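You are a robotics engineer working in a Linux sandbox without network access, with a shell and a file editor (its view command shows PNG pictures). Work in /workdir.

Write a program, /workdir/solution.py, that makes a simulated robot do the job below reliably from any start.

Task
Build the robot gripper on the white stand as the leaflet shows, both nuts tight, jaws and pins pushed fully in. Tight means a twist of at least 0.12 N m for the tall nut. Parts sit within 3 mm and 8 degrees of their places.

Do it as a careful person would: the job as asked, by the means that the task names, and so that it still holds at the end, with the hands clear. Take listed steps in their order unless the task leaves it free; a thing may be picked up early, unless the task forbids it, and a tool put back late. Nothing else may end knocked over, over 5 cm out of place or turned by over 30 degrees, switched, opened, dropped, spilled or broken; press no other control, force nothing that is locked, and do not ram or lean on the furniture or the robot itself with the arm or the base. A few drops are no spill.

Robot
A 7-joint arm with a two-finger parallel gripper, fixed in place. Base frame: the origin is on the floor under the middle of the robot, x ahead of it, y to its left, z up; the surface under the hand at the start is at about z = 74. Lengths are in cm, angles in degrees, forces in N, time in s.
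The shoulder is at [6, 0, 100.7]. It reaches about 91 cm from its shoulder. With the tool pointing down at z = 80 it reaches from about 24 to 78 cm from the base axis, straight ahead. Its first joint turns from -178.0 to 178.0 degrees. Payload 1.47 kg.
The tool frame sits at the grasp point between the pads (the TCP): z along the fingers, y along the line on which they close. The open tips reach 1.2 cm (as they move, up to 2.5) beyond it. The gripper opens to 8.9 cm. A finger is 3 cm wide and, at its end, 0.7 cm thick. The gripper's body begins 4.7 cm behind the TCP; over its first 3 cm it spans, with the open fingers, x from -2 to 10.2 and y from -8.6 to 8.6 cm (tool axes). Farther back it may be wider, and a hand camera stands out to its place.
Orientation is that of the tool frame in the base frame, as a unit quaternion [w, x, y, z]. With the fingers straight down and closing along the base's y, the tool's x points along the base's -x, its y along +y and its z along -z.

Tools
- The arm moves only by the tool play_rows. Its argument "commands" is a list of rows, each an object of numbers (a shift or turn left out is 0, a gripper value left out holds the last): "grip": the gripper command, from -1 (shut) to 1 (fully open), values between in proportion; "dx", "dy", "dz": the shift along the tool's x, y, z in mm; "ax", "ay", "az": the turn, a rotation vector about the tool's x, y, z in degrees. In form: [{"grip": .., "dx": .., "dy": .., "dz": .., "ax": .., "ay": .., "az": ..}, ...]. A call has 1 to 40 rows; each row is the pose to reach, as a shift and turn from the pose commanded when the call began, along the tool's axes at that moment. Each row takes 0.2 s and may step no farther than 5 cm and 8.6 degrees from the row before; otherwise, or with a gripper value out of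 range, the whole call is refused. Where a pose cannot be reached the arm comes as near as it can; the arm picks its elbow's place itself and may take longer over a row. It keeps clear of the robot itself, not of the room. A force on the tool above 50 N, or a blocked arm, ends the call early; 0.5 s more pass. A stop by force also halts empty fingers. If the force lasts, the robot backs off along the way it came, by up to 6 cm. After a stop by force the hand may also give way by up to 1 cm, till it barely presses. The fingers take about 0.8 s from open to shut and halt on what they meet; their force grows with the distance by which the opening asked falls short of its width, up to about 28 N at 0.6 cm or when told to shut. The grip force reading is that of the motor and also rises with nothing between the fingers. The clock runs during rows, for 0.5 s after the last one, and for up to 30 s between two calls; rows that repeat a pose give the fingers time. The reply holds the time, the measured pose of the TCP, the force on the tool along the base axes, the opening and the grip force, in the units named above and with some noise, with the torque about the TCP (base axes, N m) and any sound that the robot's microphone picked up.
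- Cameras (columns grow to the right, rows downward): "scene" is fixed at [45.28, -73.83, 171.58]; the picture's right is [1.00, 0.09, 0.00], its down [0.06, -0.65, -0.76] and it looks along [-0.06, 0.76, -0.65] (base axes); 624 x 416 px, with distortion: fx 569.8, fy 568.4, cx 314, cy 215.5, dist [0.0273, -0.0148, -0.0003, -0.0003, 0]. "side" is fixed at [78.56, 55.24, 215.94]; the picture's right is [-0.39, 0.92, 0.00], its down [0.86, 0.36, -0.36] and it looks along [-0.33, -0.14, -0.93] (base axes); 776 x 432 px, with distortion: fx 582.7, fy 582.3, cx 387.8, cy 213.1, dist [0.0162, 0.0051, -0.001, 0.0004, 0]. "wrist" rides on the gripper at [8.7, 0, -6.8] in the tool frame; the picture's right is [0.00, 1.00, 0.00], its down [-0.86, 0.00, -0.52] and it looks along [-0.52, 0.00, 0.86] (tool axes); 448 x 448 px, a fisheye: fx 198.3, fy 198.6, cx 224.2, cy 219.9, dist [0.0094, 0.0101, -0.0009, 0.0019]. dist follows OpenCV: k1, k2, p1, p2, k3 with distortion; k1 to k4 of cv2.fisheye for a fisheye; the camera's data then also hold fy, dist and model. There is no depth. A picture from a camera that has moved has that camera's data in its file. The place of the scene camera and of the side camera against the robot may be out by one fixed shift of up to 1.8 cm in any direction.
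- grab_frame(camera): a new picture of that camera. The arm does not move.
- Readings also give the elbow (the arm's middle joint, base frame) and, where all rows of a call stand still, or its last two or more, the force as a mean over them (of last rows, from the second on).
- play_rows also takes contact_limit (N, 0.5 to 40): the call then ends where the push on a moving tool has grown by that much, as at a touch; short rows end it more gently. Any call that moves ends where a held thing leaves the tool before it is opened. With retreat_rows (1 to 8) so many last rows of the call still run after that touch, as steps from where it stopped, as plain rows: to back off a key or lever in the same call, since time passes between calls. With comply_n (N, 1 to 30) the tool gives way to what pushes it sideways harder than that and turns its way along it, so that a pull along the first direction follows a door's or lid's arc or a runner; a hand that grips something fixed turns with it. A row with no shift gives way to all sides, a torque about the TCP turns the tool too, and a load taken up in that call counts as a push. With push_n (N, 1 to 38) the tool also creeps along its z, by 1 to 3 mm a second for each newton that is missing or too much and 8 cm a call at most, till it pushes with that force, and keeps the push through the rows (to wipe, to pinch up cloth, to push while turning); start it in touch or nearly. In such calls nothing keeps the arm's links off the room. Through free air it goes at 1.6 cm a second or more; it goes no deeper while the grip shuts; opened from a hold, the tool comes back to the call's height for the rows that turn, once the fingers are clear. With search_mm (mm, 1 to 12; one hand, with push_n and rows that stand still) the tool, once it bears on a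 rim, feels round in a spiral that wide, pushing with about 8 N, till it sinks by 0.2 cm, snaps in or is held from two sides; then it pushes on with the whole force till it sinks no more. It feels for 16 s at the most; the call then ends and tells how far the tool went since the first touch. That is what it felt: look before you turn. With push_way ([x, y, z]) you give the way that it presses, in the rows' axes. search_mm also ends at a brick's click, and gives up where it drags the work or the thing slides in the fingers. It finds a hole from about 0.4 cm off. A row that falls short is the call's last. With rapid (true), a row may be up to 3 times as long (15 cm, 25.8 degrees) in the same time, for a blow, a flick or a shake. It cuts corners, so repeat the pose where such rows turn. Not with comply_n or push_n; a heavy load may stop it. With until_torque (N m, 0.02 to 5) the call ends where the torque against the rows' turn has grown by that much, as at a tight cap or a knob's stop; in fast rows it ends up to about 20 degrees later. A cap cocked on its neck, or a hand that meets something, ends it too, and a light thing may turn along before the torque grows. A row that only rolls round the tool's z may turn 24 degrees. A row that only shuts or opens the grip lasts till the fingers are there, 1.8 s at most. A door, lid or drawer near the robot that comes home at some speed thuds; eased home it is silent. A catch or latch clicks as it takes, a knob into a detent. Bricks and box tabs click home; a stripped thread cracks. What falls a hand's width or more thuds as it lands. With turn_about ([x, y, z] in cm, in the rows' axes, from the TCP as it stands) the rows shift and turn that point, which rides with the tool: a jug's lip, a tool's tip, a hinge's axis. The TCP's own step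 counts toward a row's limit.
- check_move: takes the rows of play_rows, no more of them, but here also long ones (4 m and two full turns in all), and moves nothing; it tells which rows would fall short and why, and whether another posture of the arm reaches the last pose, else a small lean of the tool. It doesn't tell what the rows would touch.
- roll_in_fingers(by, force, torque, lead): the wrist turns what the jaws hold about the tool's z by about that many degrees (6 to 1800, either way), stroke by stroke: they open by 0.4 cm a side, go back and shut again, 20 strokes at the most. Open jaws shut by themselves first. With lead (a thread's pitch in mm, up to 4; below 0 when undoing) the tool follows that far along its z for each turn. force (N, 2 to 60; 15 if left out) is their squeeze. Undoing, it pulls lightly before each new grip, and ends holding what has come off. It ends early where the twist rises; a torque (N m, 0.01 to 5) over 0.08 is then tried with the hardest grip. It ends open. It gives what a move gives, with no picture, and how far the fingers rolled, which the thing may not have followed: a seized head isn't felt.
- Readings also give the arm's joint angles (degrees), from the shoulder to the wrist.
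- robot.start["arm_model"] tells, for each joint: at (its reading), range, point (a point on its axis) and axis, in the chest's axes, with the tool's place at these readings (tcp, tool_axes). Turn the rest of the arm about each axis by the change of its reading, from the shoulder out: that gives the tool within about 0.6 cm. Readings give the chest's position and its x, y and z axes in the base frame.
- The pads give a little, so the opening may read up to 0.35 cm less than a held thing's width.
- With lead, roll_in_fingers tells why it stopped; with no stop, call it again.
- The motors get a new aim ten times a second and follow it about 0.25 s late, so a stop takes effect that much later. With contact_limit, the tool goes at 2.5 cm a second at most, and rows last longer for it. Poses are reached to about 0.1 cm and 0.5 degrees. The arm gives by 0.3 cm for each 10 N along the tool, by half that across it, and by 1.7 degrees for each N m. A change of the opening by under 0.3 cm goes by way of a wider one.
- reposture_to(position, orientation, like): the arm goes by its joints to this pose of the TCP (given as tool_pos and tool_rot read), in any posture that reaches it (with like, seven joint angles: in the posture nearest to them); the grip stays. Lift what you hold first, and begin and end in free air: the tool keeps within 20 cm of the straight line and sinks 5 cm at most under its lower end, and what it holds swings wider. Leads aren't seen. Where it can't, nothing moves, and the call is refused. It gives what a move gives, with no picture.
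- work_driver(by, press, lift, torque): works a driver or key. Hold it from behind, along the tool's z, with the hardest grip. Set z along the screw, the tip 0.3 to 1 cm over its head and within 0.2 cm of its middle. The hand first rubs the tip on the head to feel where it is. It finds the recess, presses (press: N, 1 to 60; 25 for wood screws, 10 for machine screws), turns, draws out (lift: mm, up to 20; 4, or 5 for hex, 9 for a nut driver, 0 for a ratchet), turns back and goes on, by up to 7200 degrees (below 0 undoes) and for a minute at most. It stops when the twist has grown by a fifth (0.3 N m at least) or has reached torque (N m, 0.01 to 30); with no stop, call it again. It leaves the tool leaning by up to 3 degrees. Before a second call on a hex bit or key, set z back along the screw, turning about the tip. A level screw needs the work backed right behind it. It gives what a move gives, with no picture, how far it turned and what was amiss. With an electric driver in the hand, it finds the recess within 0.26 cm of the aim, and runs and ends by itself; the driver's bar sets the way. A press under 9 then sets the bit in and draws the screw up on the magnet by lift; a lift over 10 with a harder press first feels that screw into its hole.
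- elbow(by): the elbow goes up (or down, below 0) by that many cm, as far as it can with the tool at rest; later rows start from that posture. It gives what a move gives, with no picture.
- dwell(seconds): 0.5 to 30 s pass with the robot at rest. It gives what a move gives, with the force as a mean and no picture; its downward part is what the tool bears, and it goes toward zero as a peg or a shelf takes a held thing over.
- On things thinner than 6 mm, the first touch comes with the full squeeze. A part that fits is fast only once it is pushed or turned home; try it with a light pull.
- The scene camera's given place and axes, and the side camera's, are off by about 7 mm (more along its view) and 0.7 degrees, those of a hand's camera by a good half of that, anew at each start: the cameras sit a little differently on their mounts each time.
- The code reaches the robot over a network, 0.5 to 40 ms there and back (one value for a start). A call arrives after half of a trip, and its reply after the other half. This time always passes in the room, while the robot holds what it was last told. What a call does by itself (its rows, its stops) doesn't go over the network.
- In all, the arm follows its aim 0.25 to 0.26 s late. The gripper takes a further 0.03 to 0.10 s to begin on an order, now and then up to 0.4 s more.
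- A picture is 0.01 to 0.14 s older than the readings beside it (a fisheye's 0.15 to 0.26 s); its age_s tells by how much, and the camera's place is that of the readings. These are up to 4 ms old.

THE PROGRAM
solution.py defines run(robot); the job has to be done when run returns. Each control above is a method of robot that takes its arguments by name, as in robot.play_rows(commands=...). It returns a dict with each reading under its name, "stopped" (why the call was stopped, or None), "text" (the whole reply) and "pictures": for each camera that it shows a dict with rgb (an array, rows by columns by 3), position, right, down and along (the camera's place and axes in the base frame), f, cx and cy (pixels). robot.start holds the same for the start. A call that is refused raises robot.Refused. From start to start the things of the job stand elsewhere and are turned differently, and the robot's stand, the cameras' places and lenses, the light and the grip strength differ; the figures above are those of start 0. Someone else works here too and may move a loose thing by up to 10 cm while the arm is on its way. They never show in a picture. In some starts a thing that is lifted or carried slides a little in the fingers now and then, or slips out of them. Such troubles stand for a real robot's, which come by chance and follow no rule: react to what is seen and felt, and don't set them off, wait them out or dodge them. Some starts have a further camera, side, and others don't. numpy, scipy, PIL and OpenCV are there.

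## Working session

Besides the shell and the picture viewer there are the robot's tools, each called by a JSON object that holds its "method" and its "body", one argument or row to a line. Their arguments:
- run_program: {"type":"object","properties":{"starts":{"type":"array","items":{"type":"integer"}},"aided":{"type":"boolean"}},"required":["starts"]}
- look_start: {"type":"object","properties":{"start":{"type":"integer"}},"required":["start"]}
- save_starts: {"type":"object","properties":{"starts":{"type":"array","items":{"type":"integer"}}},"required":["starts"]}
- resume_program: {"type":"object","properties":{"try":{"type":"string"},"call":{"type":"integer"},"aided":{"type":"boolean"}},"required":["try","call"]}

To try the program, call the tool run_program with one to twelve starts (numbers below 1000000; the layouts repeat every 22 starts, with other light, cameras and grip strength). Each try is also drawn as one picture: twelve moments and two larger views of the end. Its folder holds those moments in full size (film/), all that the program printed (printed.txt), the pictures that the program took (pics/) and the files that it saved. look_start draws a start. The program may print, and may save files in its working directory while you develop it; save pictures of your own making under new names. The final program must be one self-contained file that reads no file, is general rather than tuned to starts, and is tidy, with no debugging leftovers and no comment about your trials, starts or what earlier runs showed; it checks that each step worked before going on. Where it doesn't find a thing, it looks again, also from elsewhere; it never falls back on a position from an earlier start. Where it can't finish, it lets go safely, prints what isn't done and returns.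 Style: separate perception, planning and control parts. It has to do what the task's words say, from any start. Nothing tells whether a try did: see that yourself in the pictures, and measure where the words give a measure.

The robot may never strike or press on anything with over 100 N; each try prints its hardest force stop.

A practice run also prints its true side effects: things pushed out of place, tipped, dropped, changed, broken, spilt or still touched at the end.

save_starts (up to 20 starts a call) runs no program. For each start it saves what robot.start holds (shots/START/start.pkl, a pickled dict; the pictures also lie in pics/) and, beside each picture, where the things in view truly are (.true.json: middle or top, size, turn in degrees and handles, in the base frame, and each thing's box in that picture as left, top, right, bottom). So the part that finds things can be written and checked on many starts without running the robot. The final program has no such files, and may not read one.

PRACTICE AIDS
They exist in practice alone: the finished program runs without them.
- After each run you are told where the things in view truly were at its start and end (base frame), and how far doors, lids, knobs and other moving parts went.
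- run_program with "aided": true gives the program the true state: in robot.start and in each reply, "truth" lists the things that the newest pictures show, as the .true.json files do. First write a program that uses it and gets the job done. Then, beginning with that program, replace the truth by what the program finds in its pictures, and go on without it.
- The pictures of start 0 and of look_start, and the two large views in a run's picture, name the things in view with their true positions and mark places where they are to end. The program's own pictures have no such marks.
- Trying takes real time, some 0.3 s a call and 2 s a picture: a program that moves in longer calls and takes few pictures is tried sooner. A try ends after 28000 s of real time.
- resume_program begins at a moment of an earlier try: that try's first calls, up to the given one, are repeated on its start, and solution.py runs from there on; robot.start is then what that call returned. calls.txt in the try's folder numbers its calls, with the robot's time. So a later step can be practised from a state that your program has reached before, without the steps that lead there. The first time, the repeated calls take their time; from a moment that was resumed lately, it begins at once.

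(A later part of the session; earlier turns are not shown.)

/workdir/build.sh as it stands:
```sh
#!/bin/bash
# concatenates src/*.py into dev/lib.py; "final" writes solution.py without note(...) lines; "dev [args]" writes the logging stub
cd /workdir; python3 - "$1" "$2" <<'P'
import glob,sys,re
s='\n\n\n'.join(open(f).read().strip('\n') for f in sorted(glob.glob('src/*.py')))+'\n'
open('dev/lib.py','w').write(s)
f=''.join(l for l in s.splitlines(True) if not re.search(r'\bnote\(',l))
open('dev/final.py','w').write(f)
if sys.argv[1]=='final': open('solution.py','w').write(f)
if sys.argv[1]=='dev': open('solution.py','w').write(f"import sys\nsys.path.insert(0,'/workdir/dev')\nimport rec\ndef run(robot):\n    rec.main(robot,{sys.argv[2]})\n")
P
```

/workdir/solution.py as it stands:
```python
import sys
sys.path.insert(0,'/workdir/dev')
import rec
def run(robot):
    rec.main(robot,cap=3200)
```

```bash
cd /workdir; cat src/20_views.py src/21_locate.py
```

```text
# ======================================================================================
# Perception
# ======================================================================================

EDGE_CONTRAST = 4.0
EDGE_DIRECTIONS = 8
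TONE_SCALE = 32

# Colours are logarithmic and relative to the mats' grey: lightness, warmth and greenness, with
# the bluish tint of shade taken out. A material is a mixture of (share, mean, spread).
COLOUR_AXES = (np.array([[1 / 3, 1, -0.5], [1 / 3, 0, 1], [1 / 3, -1, -0.5]])
               @ np.array([[1, -0.45, 0.16], [0, 1, 0], [0, 0, 1]]))
COLOUR_BINS = (np.arange(-2.4, 0.9, 0.12), np.arange(-1.4, 1.5, 0.025), np.arange(-0.45, 0.4, 0.0125))
MATERIAL_COLOURS = {
    TABLE: [(0.7, (-0.22, -0.02, 0.11), (0.16, 0.04, 0.02)),
            (0.3, (-0.5, -0.04, 0.14), (0.25, 0.05, 0.02))],
    MAT: [(0.85, (-0.02, 0.0, 0.0), (0.17, 0.035, 0.014)),
          (0.15, (-0.45, 0.05, 0.0), (0.25, 0.05, 0.02))],
    METAL: [(0.3, (-0.63, -0.06, 0.03), (0.3, 0.11, 0.05)),
            (0.45, (-0.16, -0.09, 0.0), (0.23, 0.06, 0.018)),
            (0.25, (0.3, -0.18, 0.02), (0.18, 0.06, 0.02))],
    BLACK: [(0.55, (-1.25, 0.0, 0.02), (0.45, 0.1, 0.06)),
            (0.45, (-0.9, -0.11, 0.0), (0.33, 0.065, 0.022))],
    SLATE: [(0.47, (-1.0, -0.13, 0.01), (0.36, 0.1, 0.035)),
            (0.53, (-0.32, -0.13, 0.0), (0.29, 0.055, 0.017))],
    BLUE: [(0.4, (-0.4, -0.9, 0.07), (0.25, 0.22, 0.05)),
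           (0.6, (-0.44, -1.24, 0.16), (0.25, 0.15, 0.04))],
    ORANGE: [(0.5, (-0.8, 1.25, -0.06), (0.35, 0.38, 0.05)),
             (0.5, (-0.2, 0.95, -0.04), (0.2, 0.26, 0.035))],
    YELLOW: [(0.45, (-0.5, 1.3, 0.32), (0.27, 0.2, 0.06)),
             (0.55, (-0.29, 0.8, 0.18), (0.27, 0.22, 0.05))],
    BRASS: [(0.78, (-0.4, 0.58, 0.08), (0.33, 0.17, 0.04)),
            (0.17, (0.16, 0.28, 0.09), (0.2, 0.16, 0.05)),
            (0.05, (0.4, -0.09, 0.04), (0.15, 0.08, 0.025))],
    RED: [(0.6, (-0.45, 0.75, -0.33), (0.28, 0.2, 0.1)),
          (0.4, (-0.66, 1.15, -0.45), (0.28, 0.18, 0.07))],
    PAPER: [(0.7, (0.2, -0.05, 0.02), (0.2, 0.06, 0.02)),
            (0.3, (-0.5, 0.1, 0.0), (0.6, 0.3, 0.05))],
    ROOM: [(1.0, (-0.3, -0.3, 0.04), (0.4, 0.2, 0.04)),
           (0.7, (-1.2, -0.1, 0.02), (0.4, 0.12, 0.05)),
           (0.5, (0.0, -0.12, 0.01), (0.3, 0.07, 0.02))]}


def look_up(image, pixels, interpolation=cv2.INTER_LINEAR):
    """The image's values at any array of pixels."""
    flat = pixels.reshape(-1, 2).astype(np.float32)
    padded = np.pad(flat, ((0, 256 - len(flat) % 256), (0, 0))).reshape(-1, 256, 2)
    values = cv2.remap(image, padded, None, interpolation, borderMode=cv2.BORDER_REPLICATE)
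    values = values.reshape((-1,) + image.shape[2:])[:len(flat)]
    return values.reshape(pixels.shape[:-1] + image.shape[2:])


def colour_of(rgb):
    return np.log(rgb + np.float32(10)) @ COLOUR_AXES


@cache
def colour_density(material):
    """How likely a material is to show each colour of the COLOUR_BINS."""
    colours = lattice(*COLOUR_BINS).reshape(-1, 3)
    return sum(share / np.prod(spread) * (1 + (((colours - mean) / spread) ** 2).sum(1) / 9) ** -6
               for share, mean, spread in MATERIAL_COLOURS[material]).astype(np.float32)


@cache
def stray_density():
    """The same for whatever may show where something else is expected."""
    return (0.15 * (colour_density(TABLE) + colour_density(MAT)) + 0.05
            + 0.02 * sum(map(colour_density, MATERIAL_COLOURS)))


class View:
    """A picture, with the lens and the pose of the camera that took it."""

    def __init__(self, picture):
        self.rgb = np.ascontiguousarray(picture["rgb"], np.uint8)
        u, _, v = np.linalg.svd(np.column_stack([picture[k] for k in ("right", "down", "along")]))
        self.given_pose = shift(picture["position"])
        self.given_pose[:3, :3] = u @ v
        self.pose = self.given_pose
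        self.tool = None
        self.grey = None
        self.focal = np.array([picture["f"], picture.get("fy", picture["f"])])
        self.centre = np.array([picture["cx"], picture["cy"]])
        self.distortion = np.array(picture.get("dist", np.zeros(5)))
        self.fisheye = picture.get("model") == "fisheye"
        self.usable = np.zeros(self.rgb.shape[:2], np.uint8)
        self.usable[2:-2, 2:-2] = 1
        if self.fisheye:
            size = np.array(self.usable.shape)
            offsets = lattice(*map(np.arange, size)) - size / 2
            self.usable[np.linalg.norm(offsets, axis=-1) > size.min() / 2 - 6] = 0

    @property
    def eye(self):
        return self.pose[:3, 3]

    def project(self, points):
        x, y, z = np.moveaxis((points - self.eye) @ self.pose[:3, :3], -1, 0)
        k = self.distortion
        if self.fisheye:
            r = np.hypot(x, y) + 1e-9
            t = np.arctan2(r, z)
            s = t * t
            scale = t * (1 + s * (k[0] + s * (k[1] + s * (k[2] + s * k[3])))) / r
            u, v = x * scale, y * scale
        else:
            x, y = (np.clip(w / np.maximum(z, 1e-3), -1.5, 1.5) for w in (x, y))
            s = x * x + y * y
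            scale = 1 + s * (k[0] + s * (k[1] + s * k[4]))
            u = x * scale + 2 * k[2] * x * y + k[3] * (s + 2 * x * x)
            v = y * scale + 2 * k[3] * x * y + k[2] * (s + 2 * y * y)
        return np.stack([u, v], -1) * self.focal + self.centre

    def shows(self, pixels):
        return look_up(self.usable, pixels, cv2.INTER_NEAREST)

    def paint(self, image, points, value, convex=True):
        """Fills the hull of these points, or the loop through them, in an image."""
        pixels = np.round(np.clip(self.project(points), -2000, 2000) * 8).astype(np.int32)
        cv2.fillPoly(image, [cv2.convexHull(pixels) if convex else pixels], value, shift=3)

    def ride_on_hand(self, tcp, gap, mount_error):
        """Places the hand's camera by the reading of the TCP, and marks what the hand hides."""
        self.tool = self.given_pose @ inverse(CAMERA_IN_TOOL)
        self.tool[:3, 3] = tcp
        self.given_pose = self.tool @ CAMERA_IN_TOOL
        self.pose = self.given_pose @ mount_error
        free = np.ones_like(self.usable)
        for box, side in product(hand_boxes(gap)[:7], (1, -1)):
            self.paint(free, apply(self.tool, box_points(box, 1.5) * (1, side, 1)), 0)
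        free[int(0.87 * len(free)):] = 0
        self.usable &= cv2.erode(free, np.ones((5, 5), np.uint8))

    def expected_materials(self, scene, *without):
        """The material that each pixel would show if only the known things were there."""
        image = np.full(self.usable.shape, ROOM, np.uint8)
        self.paint(image, apply(scene.stand, TABLE_RIM), TABLE, convex=False)
        for solid, pose in scene.things(*without):
            for material, rings in solid.rings:
                if solid.reach > 12:
                    for ring in rings:
                        self.paint(image, apply(pose, ring), material, convex=False)
                if solid.reach <= 12 or material == PAPER:
                    self.paint(image, apply(pose, np.vstack(rings)), material)
        return image

    @cached_property
    def colour_bins(self):
        colours = colour_of(cv2.GaussianBlur(self.rgb.astype(np.float32), (0, 0), 0.6)) - self.grey
        cells = [np.round((colours[..., i] - bins[0]) / (bins[1] - bins[0])).astype(int)
                 for i, bins in enumerate(COLOUR_BINS)]
        return np.ravel_multi_index(cells, tuple(map(len, COLOUR_BINS)), "clip").astype(np.int32)

    def likeness(self, material, expected):
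        """From -1 to 1, how much more each pixel looks like a material than like the expected."""
        other = stray_density()[self.colour_bins]
        for known in np.flatnonzero(np.bincount(expected.ravel())):
            where = expected == known
            other[where] += colour_density(known)[self.colour_bins[where]] * (0.8 if known <= MAT else 2)
        own = colour_density(material)[self.colour_bins]
        return (own - other) / (own + other) * self.usable

    @cached_property
    def tones(self):
        """Brightness and two colour differences."""
        tones = cv2.cvtColor(self.rgb.astype(np.float32), cv2.COLOR_RGB2YCrCb)
        tones = cv2.GaussianBlur(tones * np.float32([1, 1.3, 1.3]), (0, 0), 0.5)
        return np.round(tones * TONE_SCALE).astype(np.int16)

    @cached_property
    def edge_distances(self):
        """For each edge direction, the distance to the nearest such edge in eighths of a pixel."""
        gx, gy = (cv2.Sobel(self.tones, cv2.CV_16S, *order, scale=1 / 8) for order in ((1, 0), (0, 1)))
        level = EDGE_CONTRAST * TONE_SCALE
        edges = cv2.Canny(gx, gy, 0.55 * level, level, L2gradient=True) > 0
        gx, gy = gx.astype(np.float32), gy.astype(np.float32)
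        doubled = np.arctan2(2 * dot(gx, gy), dot(gx, gx) - dot(gy, gy)) + np.pi
        maps = []
        for index in range(EDGE_DIRECTIONS):
            alike = edges & (np.cos(doubled - 2 * np.pi * index / EDGE_DIRECTIONS) > 0.68)
            distances = cv2.distanceTransform((~alike).astype(np.uint8), cv2.DIST_L2, 3)
            maps.append(np.where(self.usable, np.minimum(8 * distances, 254), 255).astype(np.uint8))
        return np.array(maps)

    def match_edges(self, points, tangents, span):
        """Seeks the picture's edges within a span of pixels across the given ones.

        Gives each edge's normal (in pixels per cm), the offset to the match (in pixels),
        how distinct the match is (0 to 1) and whether the picture shows the place.
        """
        normals = unit(np.cross(tangents, points - self.eye))
        pixels = self.project(points)
        across = (self.project(points + 0.02 * normals) - pixels) / 0.02
        scale = np.linalg.norm(across, axis=-1, keepdims=True) + 1e-9
        across = across / scale
        along = across[..., ::-1] * (0.8, -0.8)
        pitch = 0.5 if span <= 2.5 else 1.0
        taps = np.arange(-np.ceil(span / pitch) - 2, np.ceil(span / pitch) + 3) * pitch
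        probes = (pixels[..., None, :] + taps[:, None] * across[..., None, :]).astype(np.float32)
        left, right = (look_up(self.tones, probes + side * along[..., None, :].astype(np.float32))
                       / np.float32(TONE_SCALE) for side in (-1, 1))
        both, sideways = left + right, (left - right)[..., 1:-1, :] / 1.6
        slope = (both[..., 2:, :] - both[..., :-2, :]) / (4 * pitch)
        strength = np.sqrt(np.maximum(dot(slope, slope) - 1.5 * dot(sideways, sideways), 0))
        before, here, after = strength[..., :-2], strength[..., 1:-1], strength[..., 2:]
        distinct = here ** 2 / (here ** 2 + EDGE_CONTRAST ** 2) * (here >= before) * (here > after)
        merit = distinct * here ** 0.4 * np.exp(-(taps[2:-2] / span) ** 2 * 1.5, dtype=np.float32)
        best = merit.argmax(-1)[..., None]
        before, here, after, distinct = (np.take_along_axis(a, best, -1)[..., 0]
                                         for a in (before, here, after, distinct))
        vertex = np.clip(0.5 * (after - before) / (2 * here - before - after + 1e-6), -0.5, 0.5)
        shown = self.shows(pixels)
        return normals * scale, taps[2:-2][best[..., 0]] + pitch * vertex, distinct * shown, shown


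def edge_equations(view, points, tangents, lengths, pivot, span):
    """Linear equations for the small shift and turn (radians, about a pivot) that bring these
    edges on to the picture's: rows, right sides and weights."""
    normals, offsets, distinct, _ = view.match_edges(points, tangents, span)
    rows = np.concatenate([normals, np.cross(points - pivot, normals)], -1)
    return rows, offsets, lengths * distinct / (1 + (offsets / (0.35 * span)) ** 2)


def nudge(step, pivot):
    """The pose of a small shift and turn as edge_equations has them."""
    return shift(step[..., :3]) @ turn_about(pivot, np.degrees(step[..., 3:]))


def in_sight(points, eye, things):
    """Whether none of the things stands between each point and the eye."""
    seen = np.ones(points.shape[:-1], bool)
    middle = points.reshape(-1, 3).sum(0) / max(seen.size, 1)
    for solid, pose in things:
        if solid.reach < 12 and np.linalg.norm(apply(pose, solid.middle) - middle) < solid.reach + 7:
            local = apply(inverse(pose), points)
            directions = unit(apply(inverse(pose), eye) - local)
            skipped = np.maximum(dot(solid.middle - local, directions) - solid.reach, 0.12)
            seen &= ~solid.hides(local + skipped[..., None] * directions, directions)
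    return seen


def seen_outline(solid, pose, view, hidden_by=()):
    points, tangents, lengths = (a[0] for a in solid.outline(apply(inverse(pose), view.eye)[None]))
    seen = (lengths > 0) & in_sight(apply(pose, points), view.eye, hidden_by)
    return points[seen], tangents[seen], lengths[seen]


def calibrate(things, views, spans):
    """Fits the poses of things, given as (solid, pose), together with the error of the camera's
    mount, which it applies to the views. Returns the poses and that error."""
    poses = [pose for _, pose in things]
    error = inverse(views[0].given_pose) @ views[0].pose
    size = 6 * len(things) + 6
    for span in spans:
        matrix, right = np.diag(np.tile([0.5, 0.5, 0.5, 20, 20, 20], size // 6)), np.zeros(size)
        for (index, (solid, _)), view in product(enumerate(things), views):
            pose = poses[index]
            points, tangents, lengths = seen_outline(solid, pose, view)
            points = apply(pose, points)
            own, offsets, weights = edge_equations(view, points, rotate(pose, tangents), lengths,
                                                   pose[:3, 3], span)
            rows = np.zeros((len(own), size))
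            rows[:, 6 * index:6 * index + 6] = own
            rows[:, -6:-3] = -own[:, :3] @ view.pose[:3, :3]
            rows[:, -3:] = -np.cross(points - view.eye, own[:, :3]) @ view.pose[:3, :3]
            matrix += (rows.T * weights) @ rows
            right += (rows.T * weights) @ offsets
        steps = np.linalg.solve(matrix, right).reshape(-1, 6)
        poses = [nudge(step, pose[:3, 3]) @ pose for step, pose in zip(steps, poses)]
        error = error @ nudge(steps[-1], np.zeros(3))
        for view in views:
            view.pose = view.given_pose @ error
    return poses, error


def refine(solid, pose, views, spans=(2.5, 2, 2, 1.5, 1.5), stiffness=3.0 * np.eye(6), hidden_by=()):
    """The pose nearby at which the solid's edges agree best with the views. The stiffness holds
    back each step of the shift and the turn."""
    for index, span in enumerate(spans):
        if index % 3 == 0:
            outlines = [seen_outline(solid, pose, view, hidden_by) for view in views]
        pivot = apply(pose, solid.middle)
        matrix, right = stiffness.copy(), np.zeros(6)
        for view, (points, tangents, lengths) in zip(views, outlines):
            rows, offsets, weights = edge_equations(view, apply(pose, points),
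                                                    rotate(pose, tangents), lengths, pivot, span)
< truncated lines 288-332 >
...an(kind):
    """How far a part leans that rests on a mat's edge or the like."""
    return min(40, 120 / kind.solid.reach)


class Finder:
    """Finds the pose of one kind of part in some views, given what else is known to be there."""

    def __init__(self, kind, views, scene, *without):
        self.kind, self.solid, self.views, self.scene = kind, kind.solid, views, scene
        self.materials = sorted({block.material for block in self.solid.filled})
        self.others, self.skyline = scene.things(*without), scene.skyline(*without)
        self.likeness = {}
        for view in views:
            expected = view.expected_materials(scene, *without)
            self.likeness[view] = np.array([view.likeness(m, expected) for m in self.materials])

    def search(self, around, radius, lean, guesses=()):
        """The best fit with the part's mark within a radius of a place."""
        supports = [partial(self.scene.ground, shrink=1)]
        under = around + 0.6 * self.solid.reach * sphere_points(30)
        if np.mean(self.skyline(under) > self.scene.ground(under) + 0.3) > 0.1:
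            supports.append(self.skyline)
        poses = np.vstack([self._scan(around, radius, lean, support) for support in supports])
        for keep, reaches in ((14, (0.45, 0.35, 0.3)), (8, (0.3, 0.2, 0.15))):
            poses = self._align(poses, reaches)
            poses = poses[np.argsort(-self._scores(poses)[0])[:keep]]
        finalists = []
        for pose in poses:
            if len(finalists) < 4 and not any(self.alike(pose, other) for other in finalists):
                finalists.append(pose)
        fits = [self.polish(pose) for pose in (*finalists, *guesses)]
        return max(fits, key=lambda fit: fit.score)

    def polish(self, pose):
        """The fit next to a pose; a part that seems to lie flat is taken to lie exactly so."""
        if self.kind.reversible and pose[2, 2] < 0:
            pose = pose @ turn_about(self.solid.middle, 180 * X)
        pose = refine(self.solid, pose, self.views, hidden_by=self.others)
        fit = self.judge(pose)
        up = pose[2, :3]
        rest = self.kind.nearest_rest(up)
        level = turn_about(apply(pose, self.solid.middle), swing(rotate(pose, rest), Z)) @ pose
        height = self._height_over_ground(level)
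        if angle_between(up, rest) < 9 and abs(height) < 0.3:
            level = refine(self.solid, shift(0, 0, -height) @ level, self.views, (2, 1.5, 1.5),
                           LEVEL_ONLY, self.others)
            flat = self.judge(level)
            flat.score += 0.08 * abs(flat.score)
            if flat.score > fit.score or angle_between(up, rest) * self.solid.reach < 4:
                return flat
        return fit

    def judge(self, pose):
        """The fit at just this pose, with a discount if a part is unlikely to lie so."""
        fit = self.evidence(pose)
        points = apply(pose, self.solid.points)
        sunk, afloat = -self._height_over_ground(pose), (points[:, 2] - self.skyline(points)).min()
        doubt = np.clip(0.5 * (sunk - 0.2), 0, 0.5) + np.clip(0.2 * (afloat - 0.2), 0, 0.25)
        doubt += 0.03 * (pose[2, 2] < -0.5)
        fit.score -= doubt * abs(fit.score)
        return fit

    def evidence(self, pose):
        return self.fits(pose[None])[0]

    def fits(self, poses):
        return [Fit(*values) for values in zip(poses, *self._scores(poses, exact=True))]

    def alike(self, a, b, distance=0.3, angle=12):
        """Whether two poses put the part in much the same place."""
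        apart = np.linalg.norm(apply(a, self.solid.middle) - apply(b, self.solid.middle))
        return apart < distance and attitude_difference(self.kind, a, b) < angle

    def _height_over_ground(self, pose):
        points = apply(pose, self.solid.points)
        return (points[:, 2] - self.scene.ground(points, 2)).min()

    def _sketch(self, view, poses, exact=False):
        """The outline and the faces that a view has of the part at each pose."""
        eyes = apply(inverse(poses), view.eye[None])[:, 0]
        if exact:
            outline, faces = self.solid.outline(eyes), self.solid.faces(eyes, 500)
            outline = [a[:, outline[2].any(0)] for a in outline]
        else:
            nearest = ((eyes - self.solid.middle) @ VIEW_DIRECTIONS.T).argmax(1)
            outline, faces = ([a[nearest] for a in sketch] for sketch in self.solid.sketches)
        return ((apply(poses, outline[0]), rotate(poses, outline[1]), outline[2]),
                (apply(poses, faces[0]), np.searchsorted(self.materials, faces[1][..., 0]), faces[2]))

    def _scan(self, around, radius, lean, support):
        """Tries attitudes on a grid of places, resting on a support; gives the best poses."""
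        pitch = 0.22 + 0.04 * self.solid.reach
        steps = np.arange(-round(radius / pitch), round(radius / pitch) + 1) * pitch
        offsets = lattice(steps, steps, [0]).reshape(-1, 3)
        offsets = offsets[np.linalg.norm(offsets, axis=1) < radius + pitch / 2]
        turns = shift(around) @ attitudes(self.kind, lean) @ shift(-self.kind.mark)
        scores, poses = [], []
        for batch in np.array_split(turns, min(len(turns), 1 + len(turns) * len(offsets) // 2500)):
            points = apply(batch, self.solid.points[:160]).astype(np.float32)
            lowest = np.argsort(points[..., 2], axis=1)[:, :80 if self.solid.high[2] > 2 else None]
            points = np.take_along_axis(points, lowest[..., None], 1)[:, None]
            ground = support(points[..., :2] + offsets[:, None, :2].astype(np.float32))
            moves = offsets + (ground - points[..., 2]).max(-1)[..., None] * Z
            total = sum(self._scan_view(view, batch, moves, around) for view in self.views)
            best = np.argsort(-total, axis=1)[:, :1 + 8 // len(turns)]
            index = np.arange(len(batch))[:, None], best
            scores.append(total[index].ravel())
            poses.append((shift(moves[index]) @ batch[:, None]).reshape(-1, 4, 4))
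        return np.vstack(poses)[np.argsort(-np.concatenate(scores))[:48 if lean else 20]]

    def _scan_view(self, view, poses, moves, around):
        usual = np.median(moves, axis=1)
        (points, tangents, lengths), (spots, materials, areas) = self._sketch(view, shift(usual) @ poses)
        height, width = view.usable.shape

        def cells(pixels):
            pixels = np.round(pixels).astype(np.int32)
            return pixels[..., 1] * width + pixels[..., 0]

        moved = cells(view.project(around + moves) - view.project(around + usual)[:, None])[..., None]
        pixels = view.project(points)
        way = view.project(points + 0.02 * tangents) - pixels
        direction = np.round(np.arctan2(way[..., 1], way[..., 0]) / np.pi * EDGE_DIRECTIONS)
        plane = (direction % EDGE_DIRECTIONS).astype(np.int32) * (height * width)
        tolerance = 0.7 + 0.15 * view.focal[0] / np.linalg.norm(around - view.eye)
        worth = np.r_[np.exp(-0.5 * (np.arange(255) / 8 / tolerance) ** 2) - 0.4, 0].astype(np.float32)
        edges = worth[view.edge_distances.take((plane + cells(pixels))[:, None] + moved, mode="clip")]
        plane = materials.astype(np.int32) * (height * width)
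        colours = self.likeness[view].take((plane + cells(view.project(spots)))[:, None] + moved,
                                           mode="clip")
        return (edges @ lengths[..., None].astype(np.float32)
                + COLOUR_WEIGHT * colours @ areas[..., None].astype(np.float32))[..., 0]

    def _align(self, poses, reaches):
        """Draws many poses at once toward the edges that lie within each reach in turn."""
        for reach in reaches:
            pivots = apply(poses, self.solid.middle[None])
            matrix, right = np.tile(6.0 * np.eye(6), (len(poses), 1, 1)), 0
            for view in self.views:
                span = max(1.5, reach * view.focal[0] / np.linalg.norm(pivots[0] - view.eye))
                rows, offsets, weights = edge_equations(view, *self._sketch(view, poses)[0],
                                                        pivots, span)
                weighted = np.swapaxes(rows * weights[..., None], 1, 2)
                matrix, right = matrix + weighted @ rows, right + weighted @ offsets[..., None]
            poses = nudge(1.3 * np.linalg.solve(matrix, right)[..., 0], pivots[:, 0]) @ poses
        return poses

    def _scores(self, poses, exact=False):
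        """For each pose: the score, and the shares of its edges found, of its faces rightly
        coloured and of its edges in the pictures."""
        found = length = colour = area = whole = 1e-6
        for view in self.views:
            (points, tangents, lengths), (spots, materials, areas) = self._sketch(view, poses, exact)
            whole += lengths.sum(1)
            if exact:
                lengths = lengths * in_sight(points, view.eye, self.others)
                areas = areas * in_sight(spots, view.eye, self.others)
            _, offsets, distinct, shown = view.match_edges(points, tangents, 1.5)
            found += (lengths * distinct * np.exp(-0.5 * (offsets / 0.8) ** 2)).sum(1)
            length += (lengths * shown).sum(1)
            pixels = view.project(spots)
            for index, likeness in enumerate(self.likeness[view]):
                colour += (areas * (materials == index) * look_up(likeness, pixels)).sum(1)
            area += (areas * view.shows(pixels)).sum(1)
        score = (found - CHANCE_SUPPORT * length + COLOUR_WEIGHT * colour) / len(self.views)
        return score, found / (length + 0.1), colour / (area + 0.01), length / whole


def attitude_difference(kind, a, b):
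    """The angle between two poses of a part, not counting turns that change nothing."""
    if kind.symmetry == ROUND:
        return angle_between(a[:3, 2], b[:3, 2])
    return min(separation(a, b @ turn(360 / kind.symmetry * i * Z))[1] for i in range(kind.symmetry))


def best_views(views, point, count):
    """A few views that show a point from near by and from different sides."""
    views = [view for view in views
             if view.shows(view.project(point + 1.5 * sphere_points(12))).mean() > 0.8]
    chosen = []
    while views and len(chosen) < count:
        def merit(view):
            apart = min([angle_between(view.eye - point, other.eye - point) for other in chosen] + [50])
            return (10 + apart) / np.linalg.norm(view.eye - point) ** 2

        chosen.append(max(views, key=merit))
        views.remove(chosen[-1])
    return chosen


def likely_places(kind, views, scene, count, ruled_out):
    """The places on the table where the views show most of a kind's material that nothing known
    accounts for, each with the strength of that sign."""
    cell = 0.4
    places = apply(scene.stand, lattice(np.arange(-58, 58, cell), np.arange(-20, 36, cell), [0])[:, :, 0])
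    places[..., 2] = cv2.medianBlur(np.float32(scene.skyline(*scene.loose())(places)), 5)
    heights = sorted({round(float(kind.mark @ up - (kind.solid.points @ up).min()), 1)
                      for up in kind.rests[:2]})
    signs, weights = np.zeros((2, len(heights)) + places.shape[:2], np.float32)
    for view in views:
        likeness = view.likeness(kind.material, view.expected_materials(scene))
        distances = np.linalg.norm(places - view.eye, axis=-1)
        near = distances < 2.1 * (view.eye[2] - TABLE_Z)
        for index, height in enumerate(heights):
            pixels = view.project(places[near] + height * Z)
            weight = view.shows(pixels) * (30 / distances[near]) ** 2
            signs[index, near] += weight * (look_up(likeness, pixels) + 1) / 2
            weights[index, near] += weight
    size = np.sort(kind.solid.high - kind.solid.low)[1]
    signs = cv2.GaussianBlur((signs / (weights + 0.15)).max(0) ** 2, (0, 0), 0.25 * size / cell)
    if scene.leaflet is not None:
        signs[LEAFLET.distance(apply(inverse(scene.leaflet), places)) < 0.5] = 0
    for place in ruled_out:
        signs[np.linalg.norm(places[..., :2] - place[:2], axis=-1) < 2] = 0
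    found = []
    for _ in range(count):
        index = np.unravel_index(signs.argmax(), signs.shape)
        found.append((places[index] + heights[-1] * Z, signs[index]))
        signs[np.linalg.norm(places[..., :2] - places[index][:2], axis=-1) < 1 + 0.6 * size] = 0
    return found


def overlap(kind, pose, scene, without=None):
    """The share of a part at a pose that would lie inside of, or right on, other known things."""
    points = apply(pose, kind.solid.points[:200])
    return np.any([solid.distance(apply(inverse(where), points)) < 0.08
                   for solid, where in scene.things(without) if solid not in MATS], axis=0).mean()


SURE_QUALITY = 0.58
LEAST_QUALITY = 0.33
ABSENT_QUALITY = 0.1
SURE_EDGES = 0.55
LEAST_EDGES = 0.47
ABSENT_EDGES = 0.38


def presence(kind, fit):
    """How plainly a part shows on the stand. Bare metal mirrors the parts round it there, so that
    its colour tells nothing."""
    return fit.edges if kind.material == METAL else fit.quality


def spot(kind, views, scene, ruled_out=()):
    """The best fit of a part of this kind that the scene does not hold yet, or None."""
    places = likely_places(kind, views, scene, 5, ruled_out)
    finders = [(place, Finder(kind, best_views(views, place, 4), scene))
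               for place, sign in places if sign > max(0.04, 0.3 * places[0][1])]
    best = None
    for lean, (place, finder) in product((0, usual_lean(kind)), finders):
        if len(finder.views) < 2:
            continue
        fit = finder.search(place, 0.5 + 0.25 * kind.solid.reach, lean)
        if overlap(kind, fit.pose, scene) < 0.25 and (best is None or fit.score > best.score):
            best = fit
            if best.quality > SURE_QUALITY:
                break
    return best if best and best.quality > LEAST_QUALITY else None


def slide_in_fingers(kind, pose, view, scene):
    """The pose of a held part, if the hand's camera shows that it has slid down or along between
    the pads, or tipped there; otherwise None."""
    closing = view.tool[:3, 1]
    down = unit(closing * closing[2] - Z)
    ways, slides, tips = lattice((0, 90, -90), np.arange(-0.12, 2.5, 0.06), (-15, -8, 0, 8, 15)
                                 ).reshape(-1, 3, 1).transpose(1, 0, 2)
    moves = slides * rotate(turn(ways * closing), down[None])[:, 0]
    poses = shift(moves) @ turn_about(apply(pose, kind.solid.middle), tips * closing) @ pose
    finder = Finder(kind, [view], scene)
    merits = np.array([[fit.quality] for batch in np.split(poses, 3)
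                       for fit in finder.fits(shift(-NEAR_SIGHT_BIAS * down) @ batch)])
    merits -= 0.007 * np.abs(tips) + 0.04 * slides + 0.03 * (ways != 0)
    best = merits.argmax()
    if merits[best] < merits[(slides < 0.15) & (tips == 0)].max() + 0.02 or slides[best] < 0.15:
        return None
    return poses[best]
```

```bash
cd /workdir; ./build.sh final; python3 - <<'P'
import ast,re
s=open('solution.py').read();t=ast.parse(s)
names=[n.id for n in ast.walk(t) if isinstance(n,ast.Name) and isinstance(n.ctx,ast.Load)]+[n.attr for n in ast.walk(t) if isinstance(n,ast.Attribute)]
defs=[n.name for n in ast.walk(t) if isinstance(n,(ast.FunctionDef,ast.ClassDef))]
tops=[x.id for n in t.body if isinstance(n,ast.Assign) for x in ast.walk(n) if isinstance(x,ast.Name) and isinstance(x.ctx,ast.Store)]
imps=[a.asname or a.name for n in t.body if isinstance(n,(ast.Import,ast.ImportFrom)) for a in n.names]
print('unused',[d for d in defs+tops+imps if d not in names])
import builtins
stored={n.id for n in ast.walk(t) if isinstance(n,ast.Name) and isinstance(n.ctx,ast.Store)}|{a.arg for n in ast.walk(t) if isinstance(n,ast.arguments) for a in n.args+n.kwonlyargs+[x for x in (n.vararg,n.kwarg) if x]}
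print('undefined',{n.id for n in ast.walk(t) if isinstance(n,ast.Name)}-stored-set(defs)-set(imps)-set(dir(builtins)))
for f in ast.walk(t):
    if isinstance(f,ast.FunctionDef):
        st={n.id for n in ast.walk(f) if isinstance(n,ast.Name) and isinstance(n.ctx,ast.Store)}|{a.arg for a in f.args.args}
        ld={n.id for n in ast.walk(f) if isinstance(n,ast.Name) and isinstance(n.ctx,ast.Load)}
        u=st-ld-{'_','self'}
        if u:print(f.name,u)
print(len(s.splitlines()),max(map(len,s.splitlines())),sum(len(l)>110 for l in s.splitlines()), re.findall(r'open\(|note|truth|pickle',s))
P
cp solution.py dev/final_v1.py
```

```text
unused ['__init__', '__init__', '__init__', '__init__', '__init__', '__init__', '__init__', '__init__', '__init__', '__init__', '__init__', '__init__']
undefined {'mishap'}
2650 113 3 ['open(', 'open(', 'open(']
```

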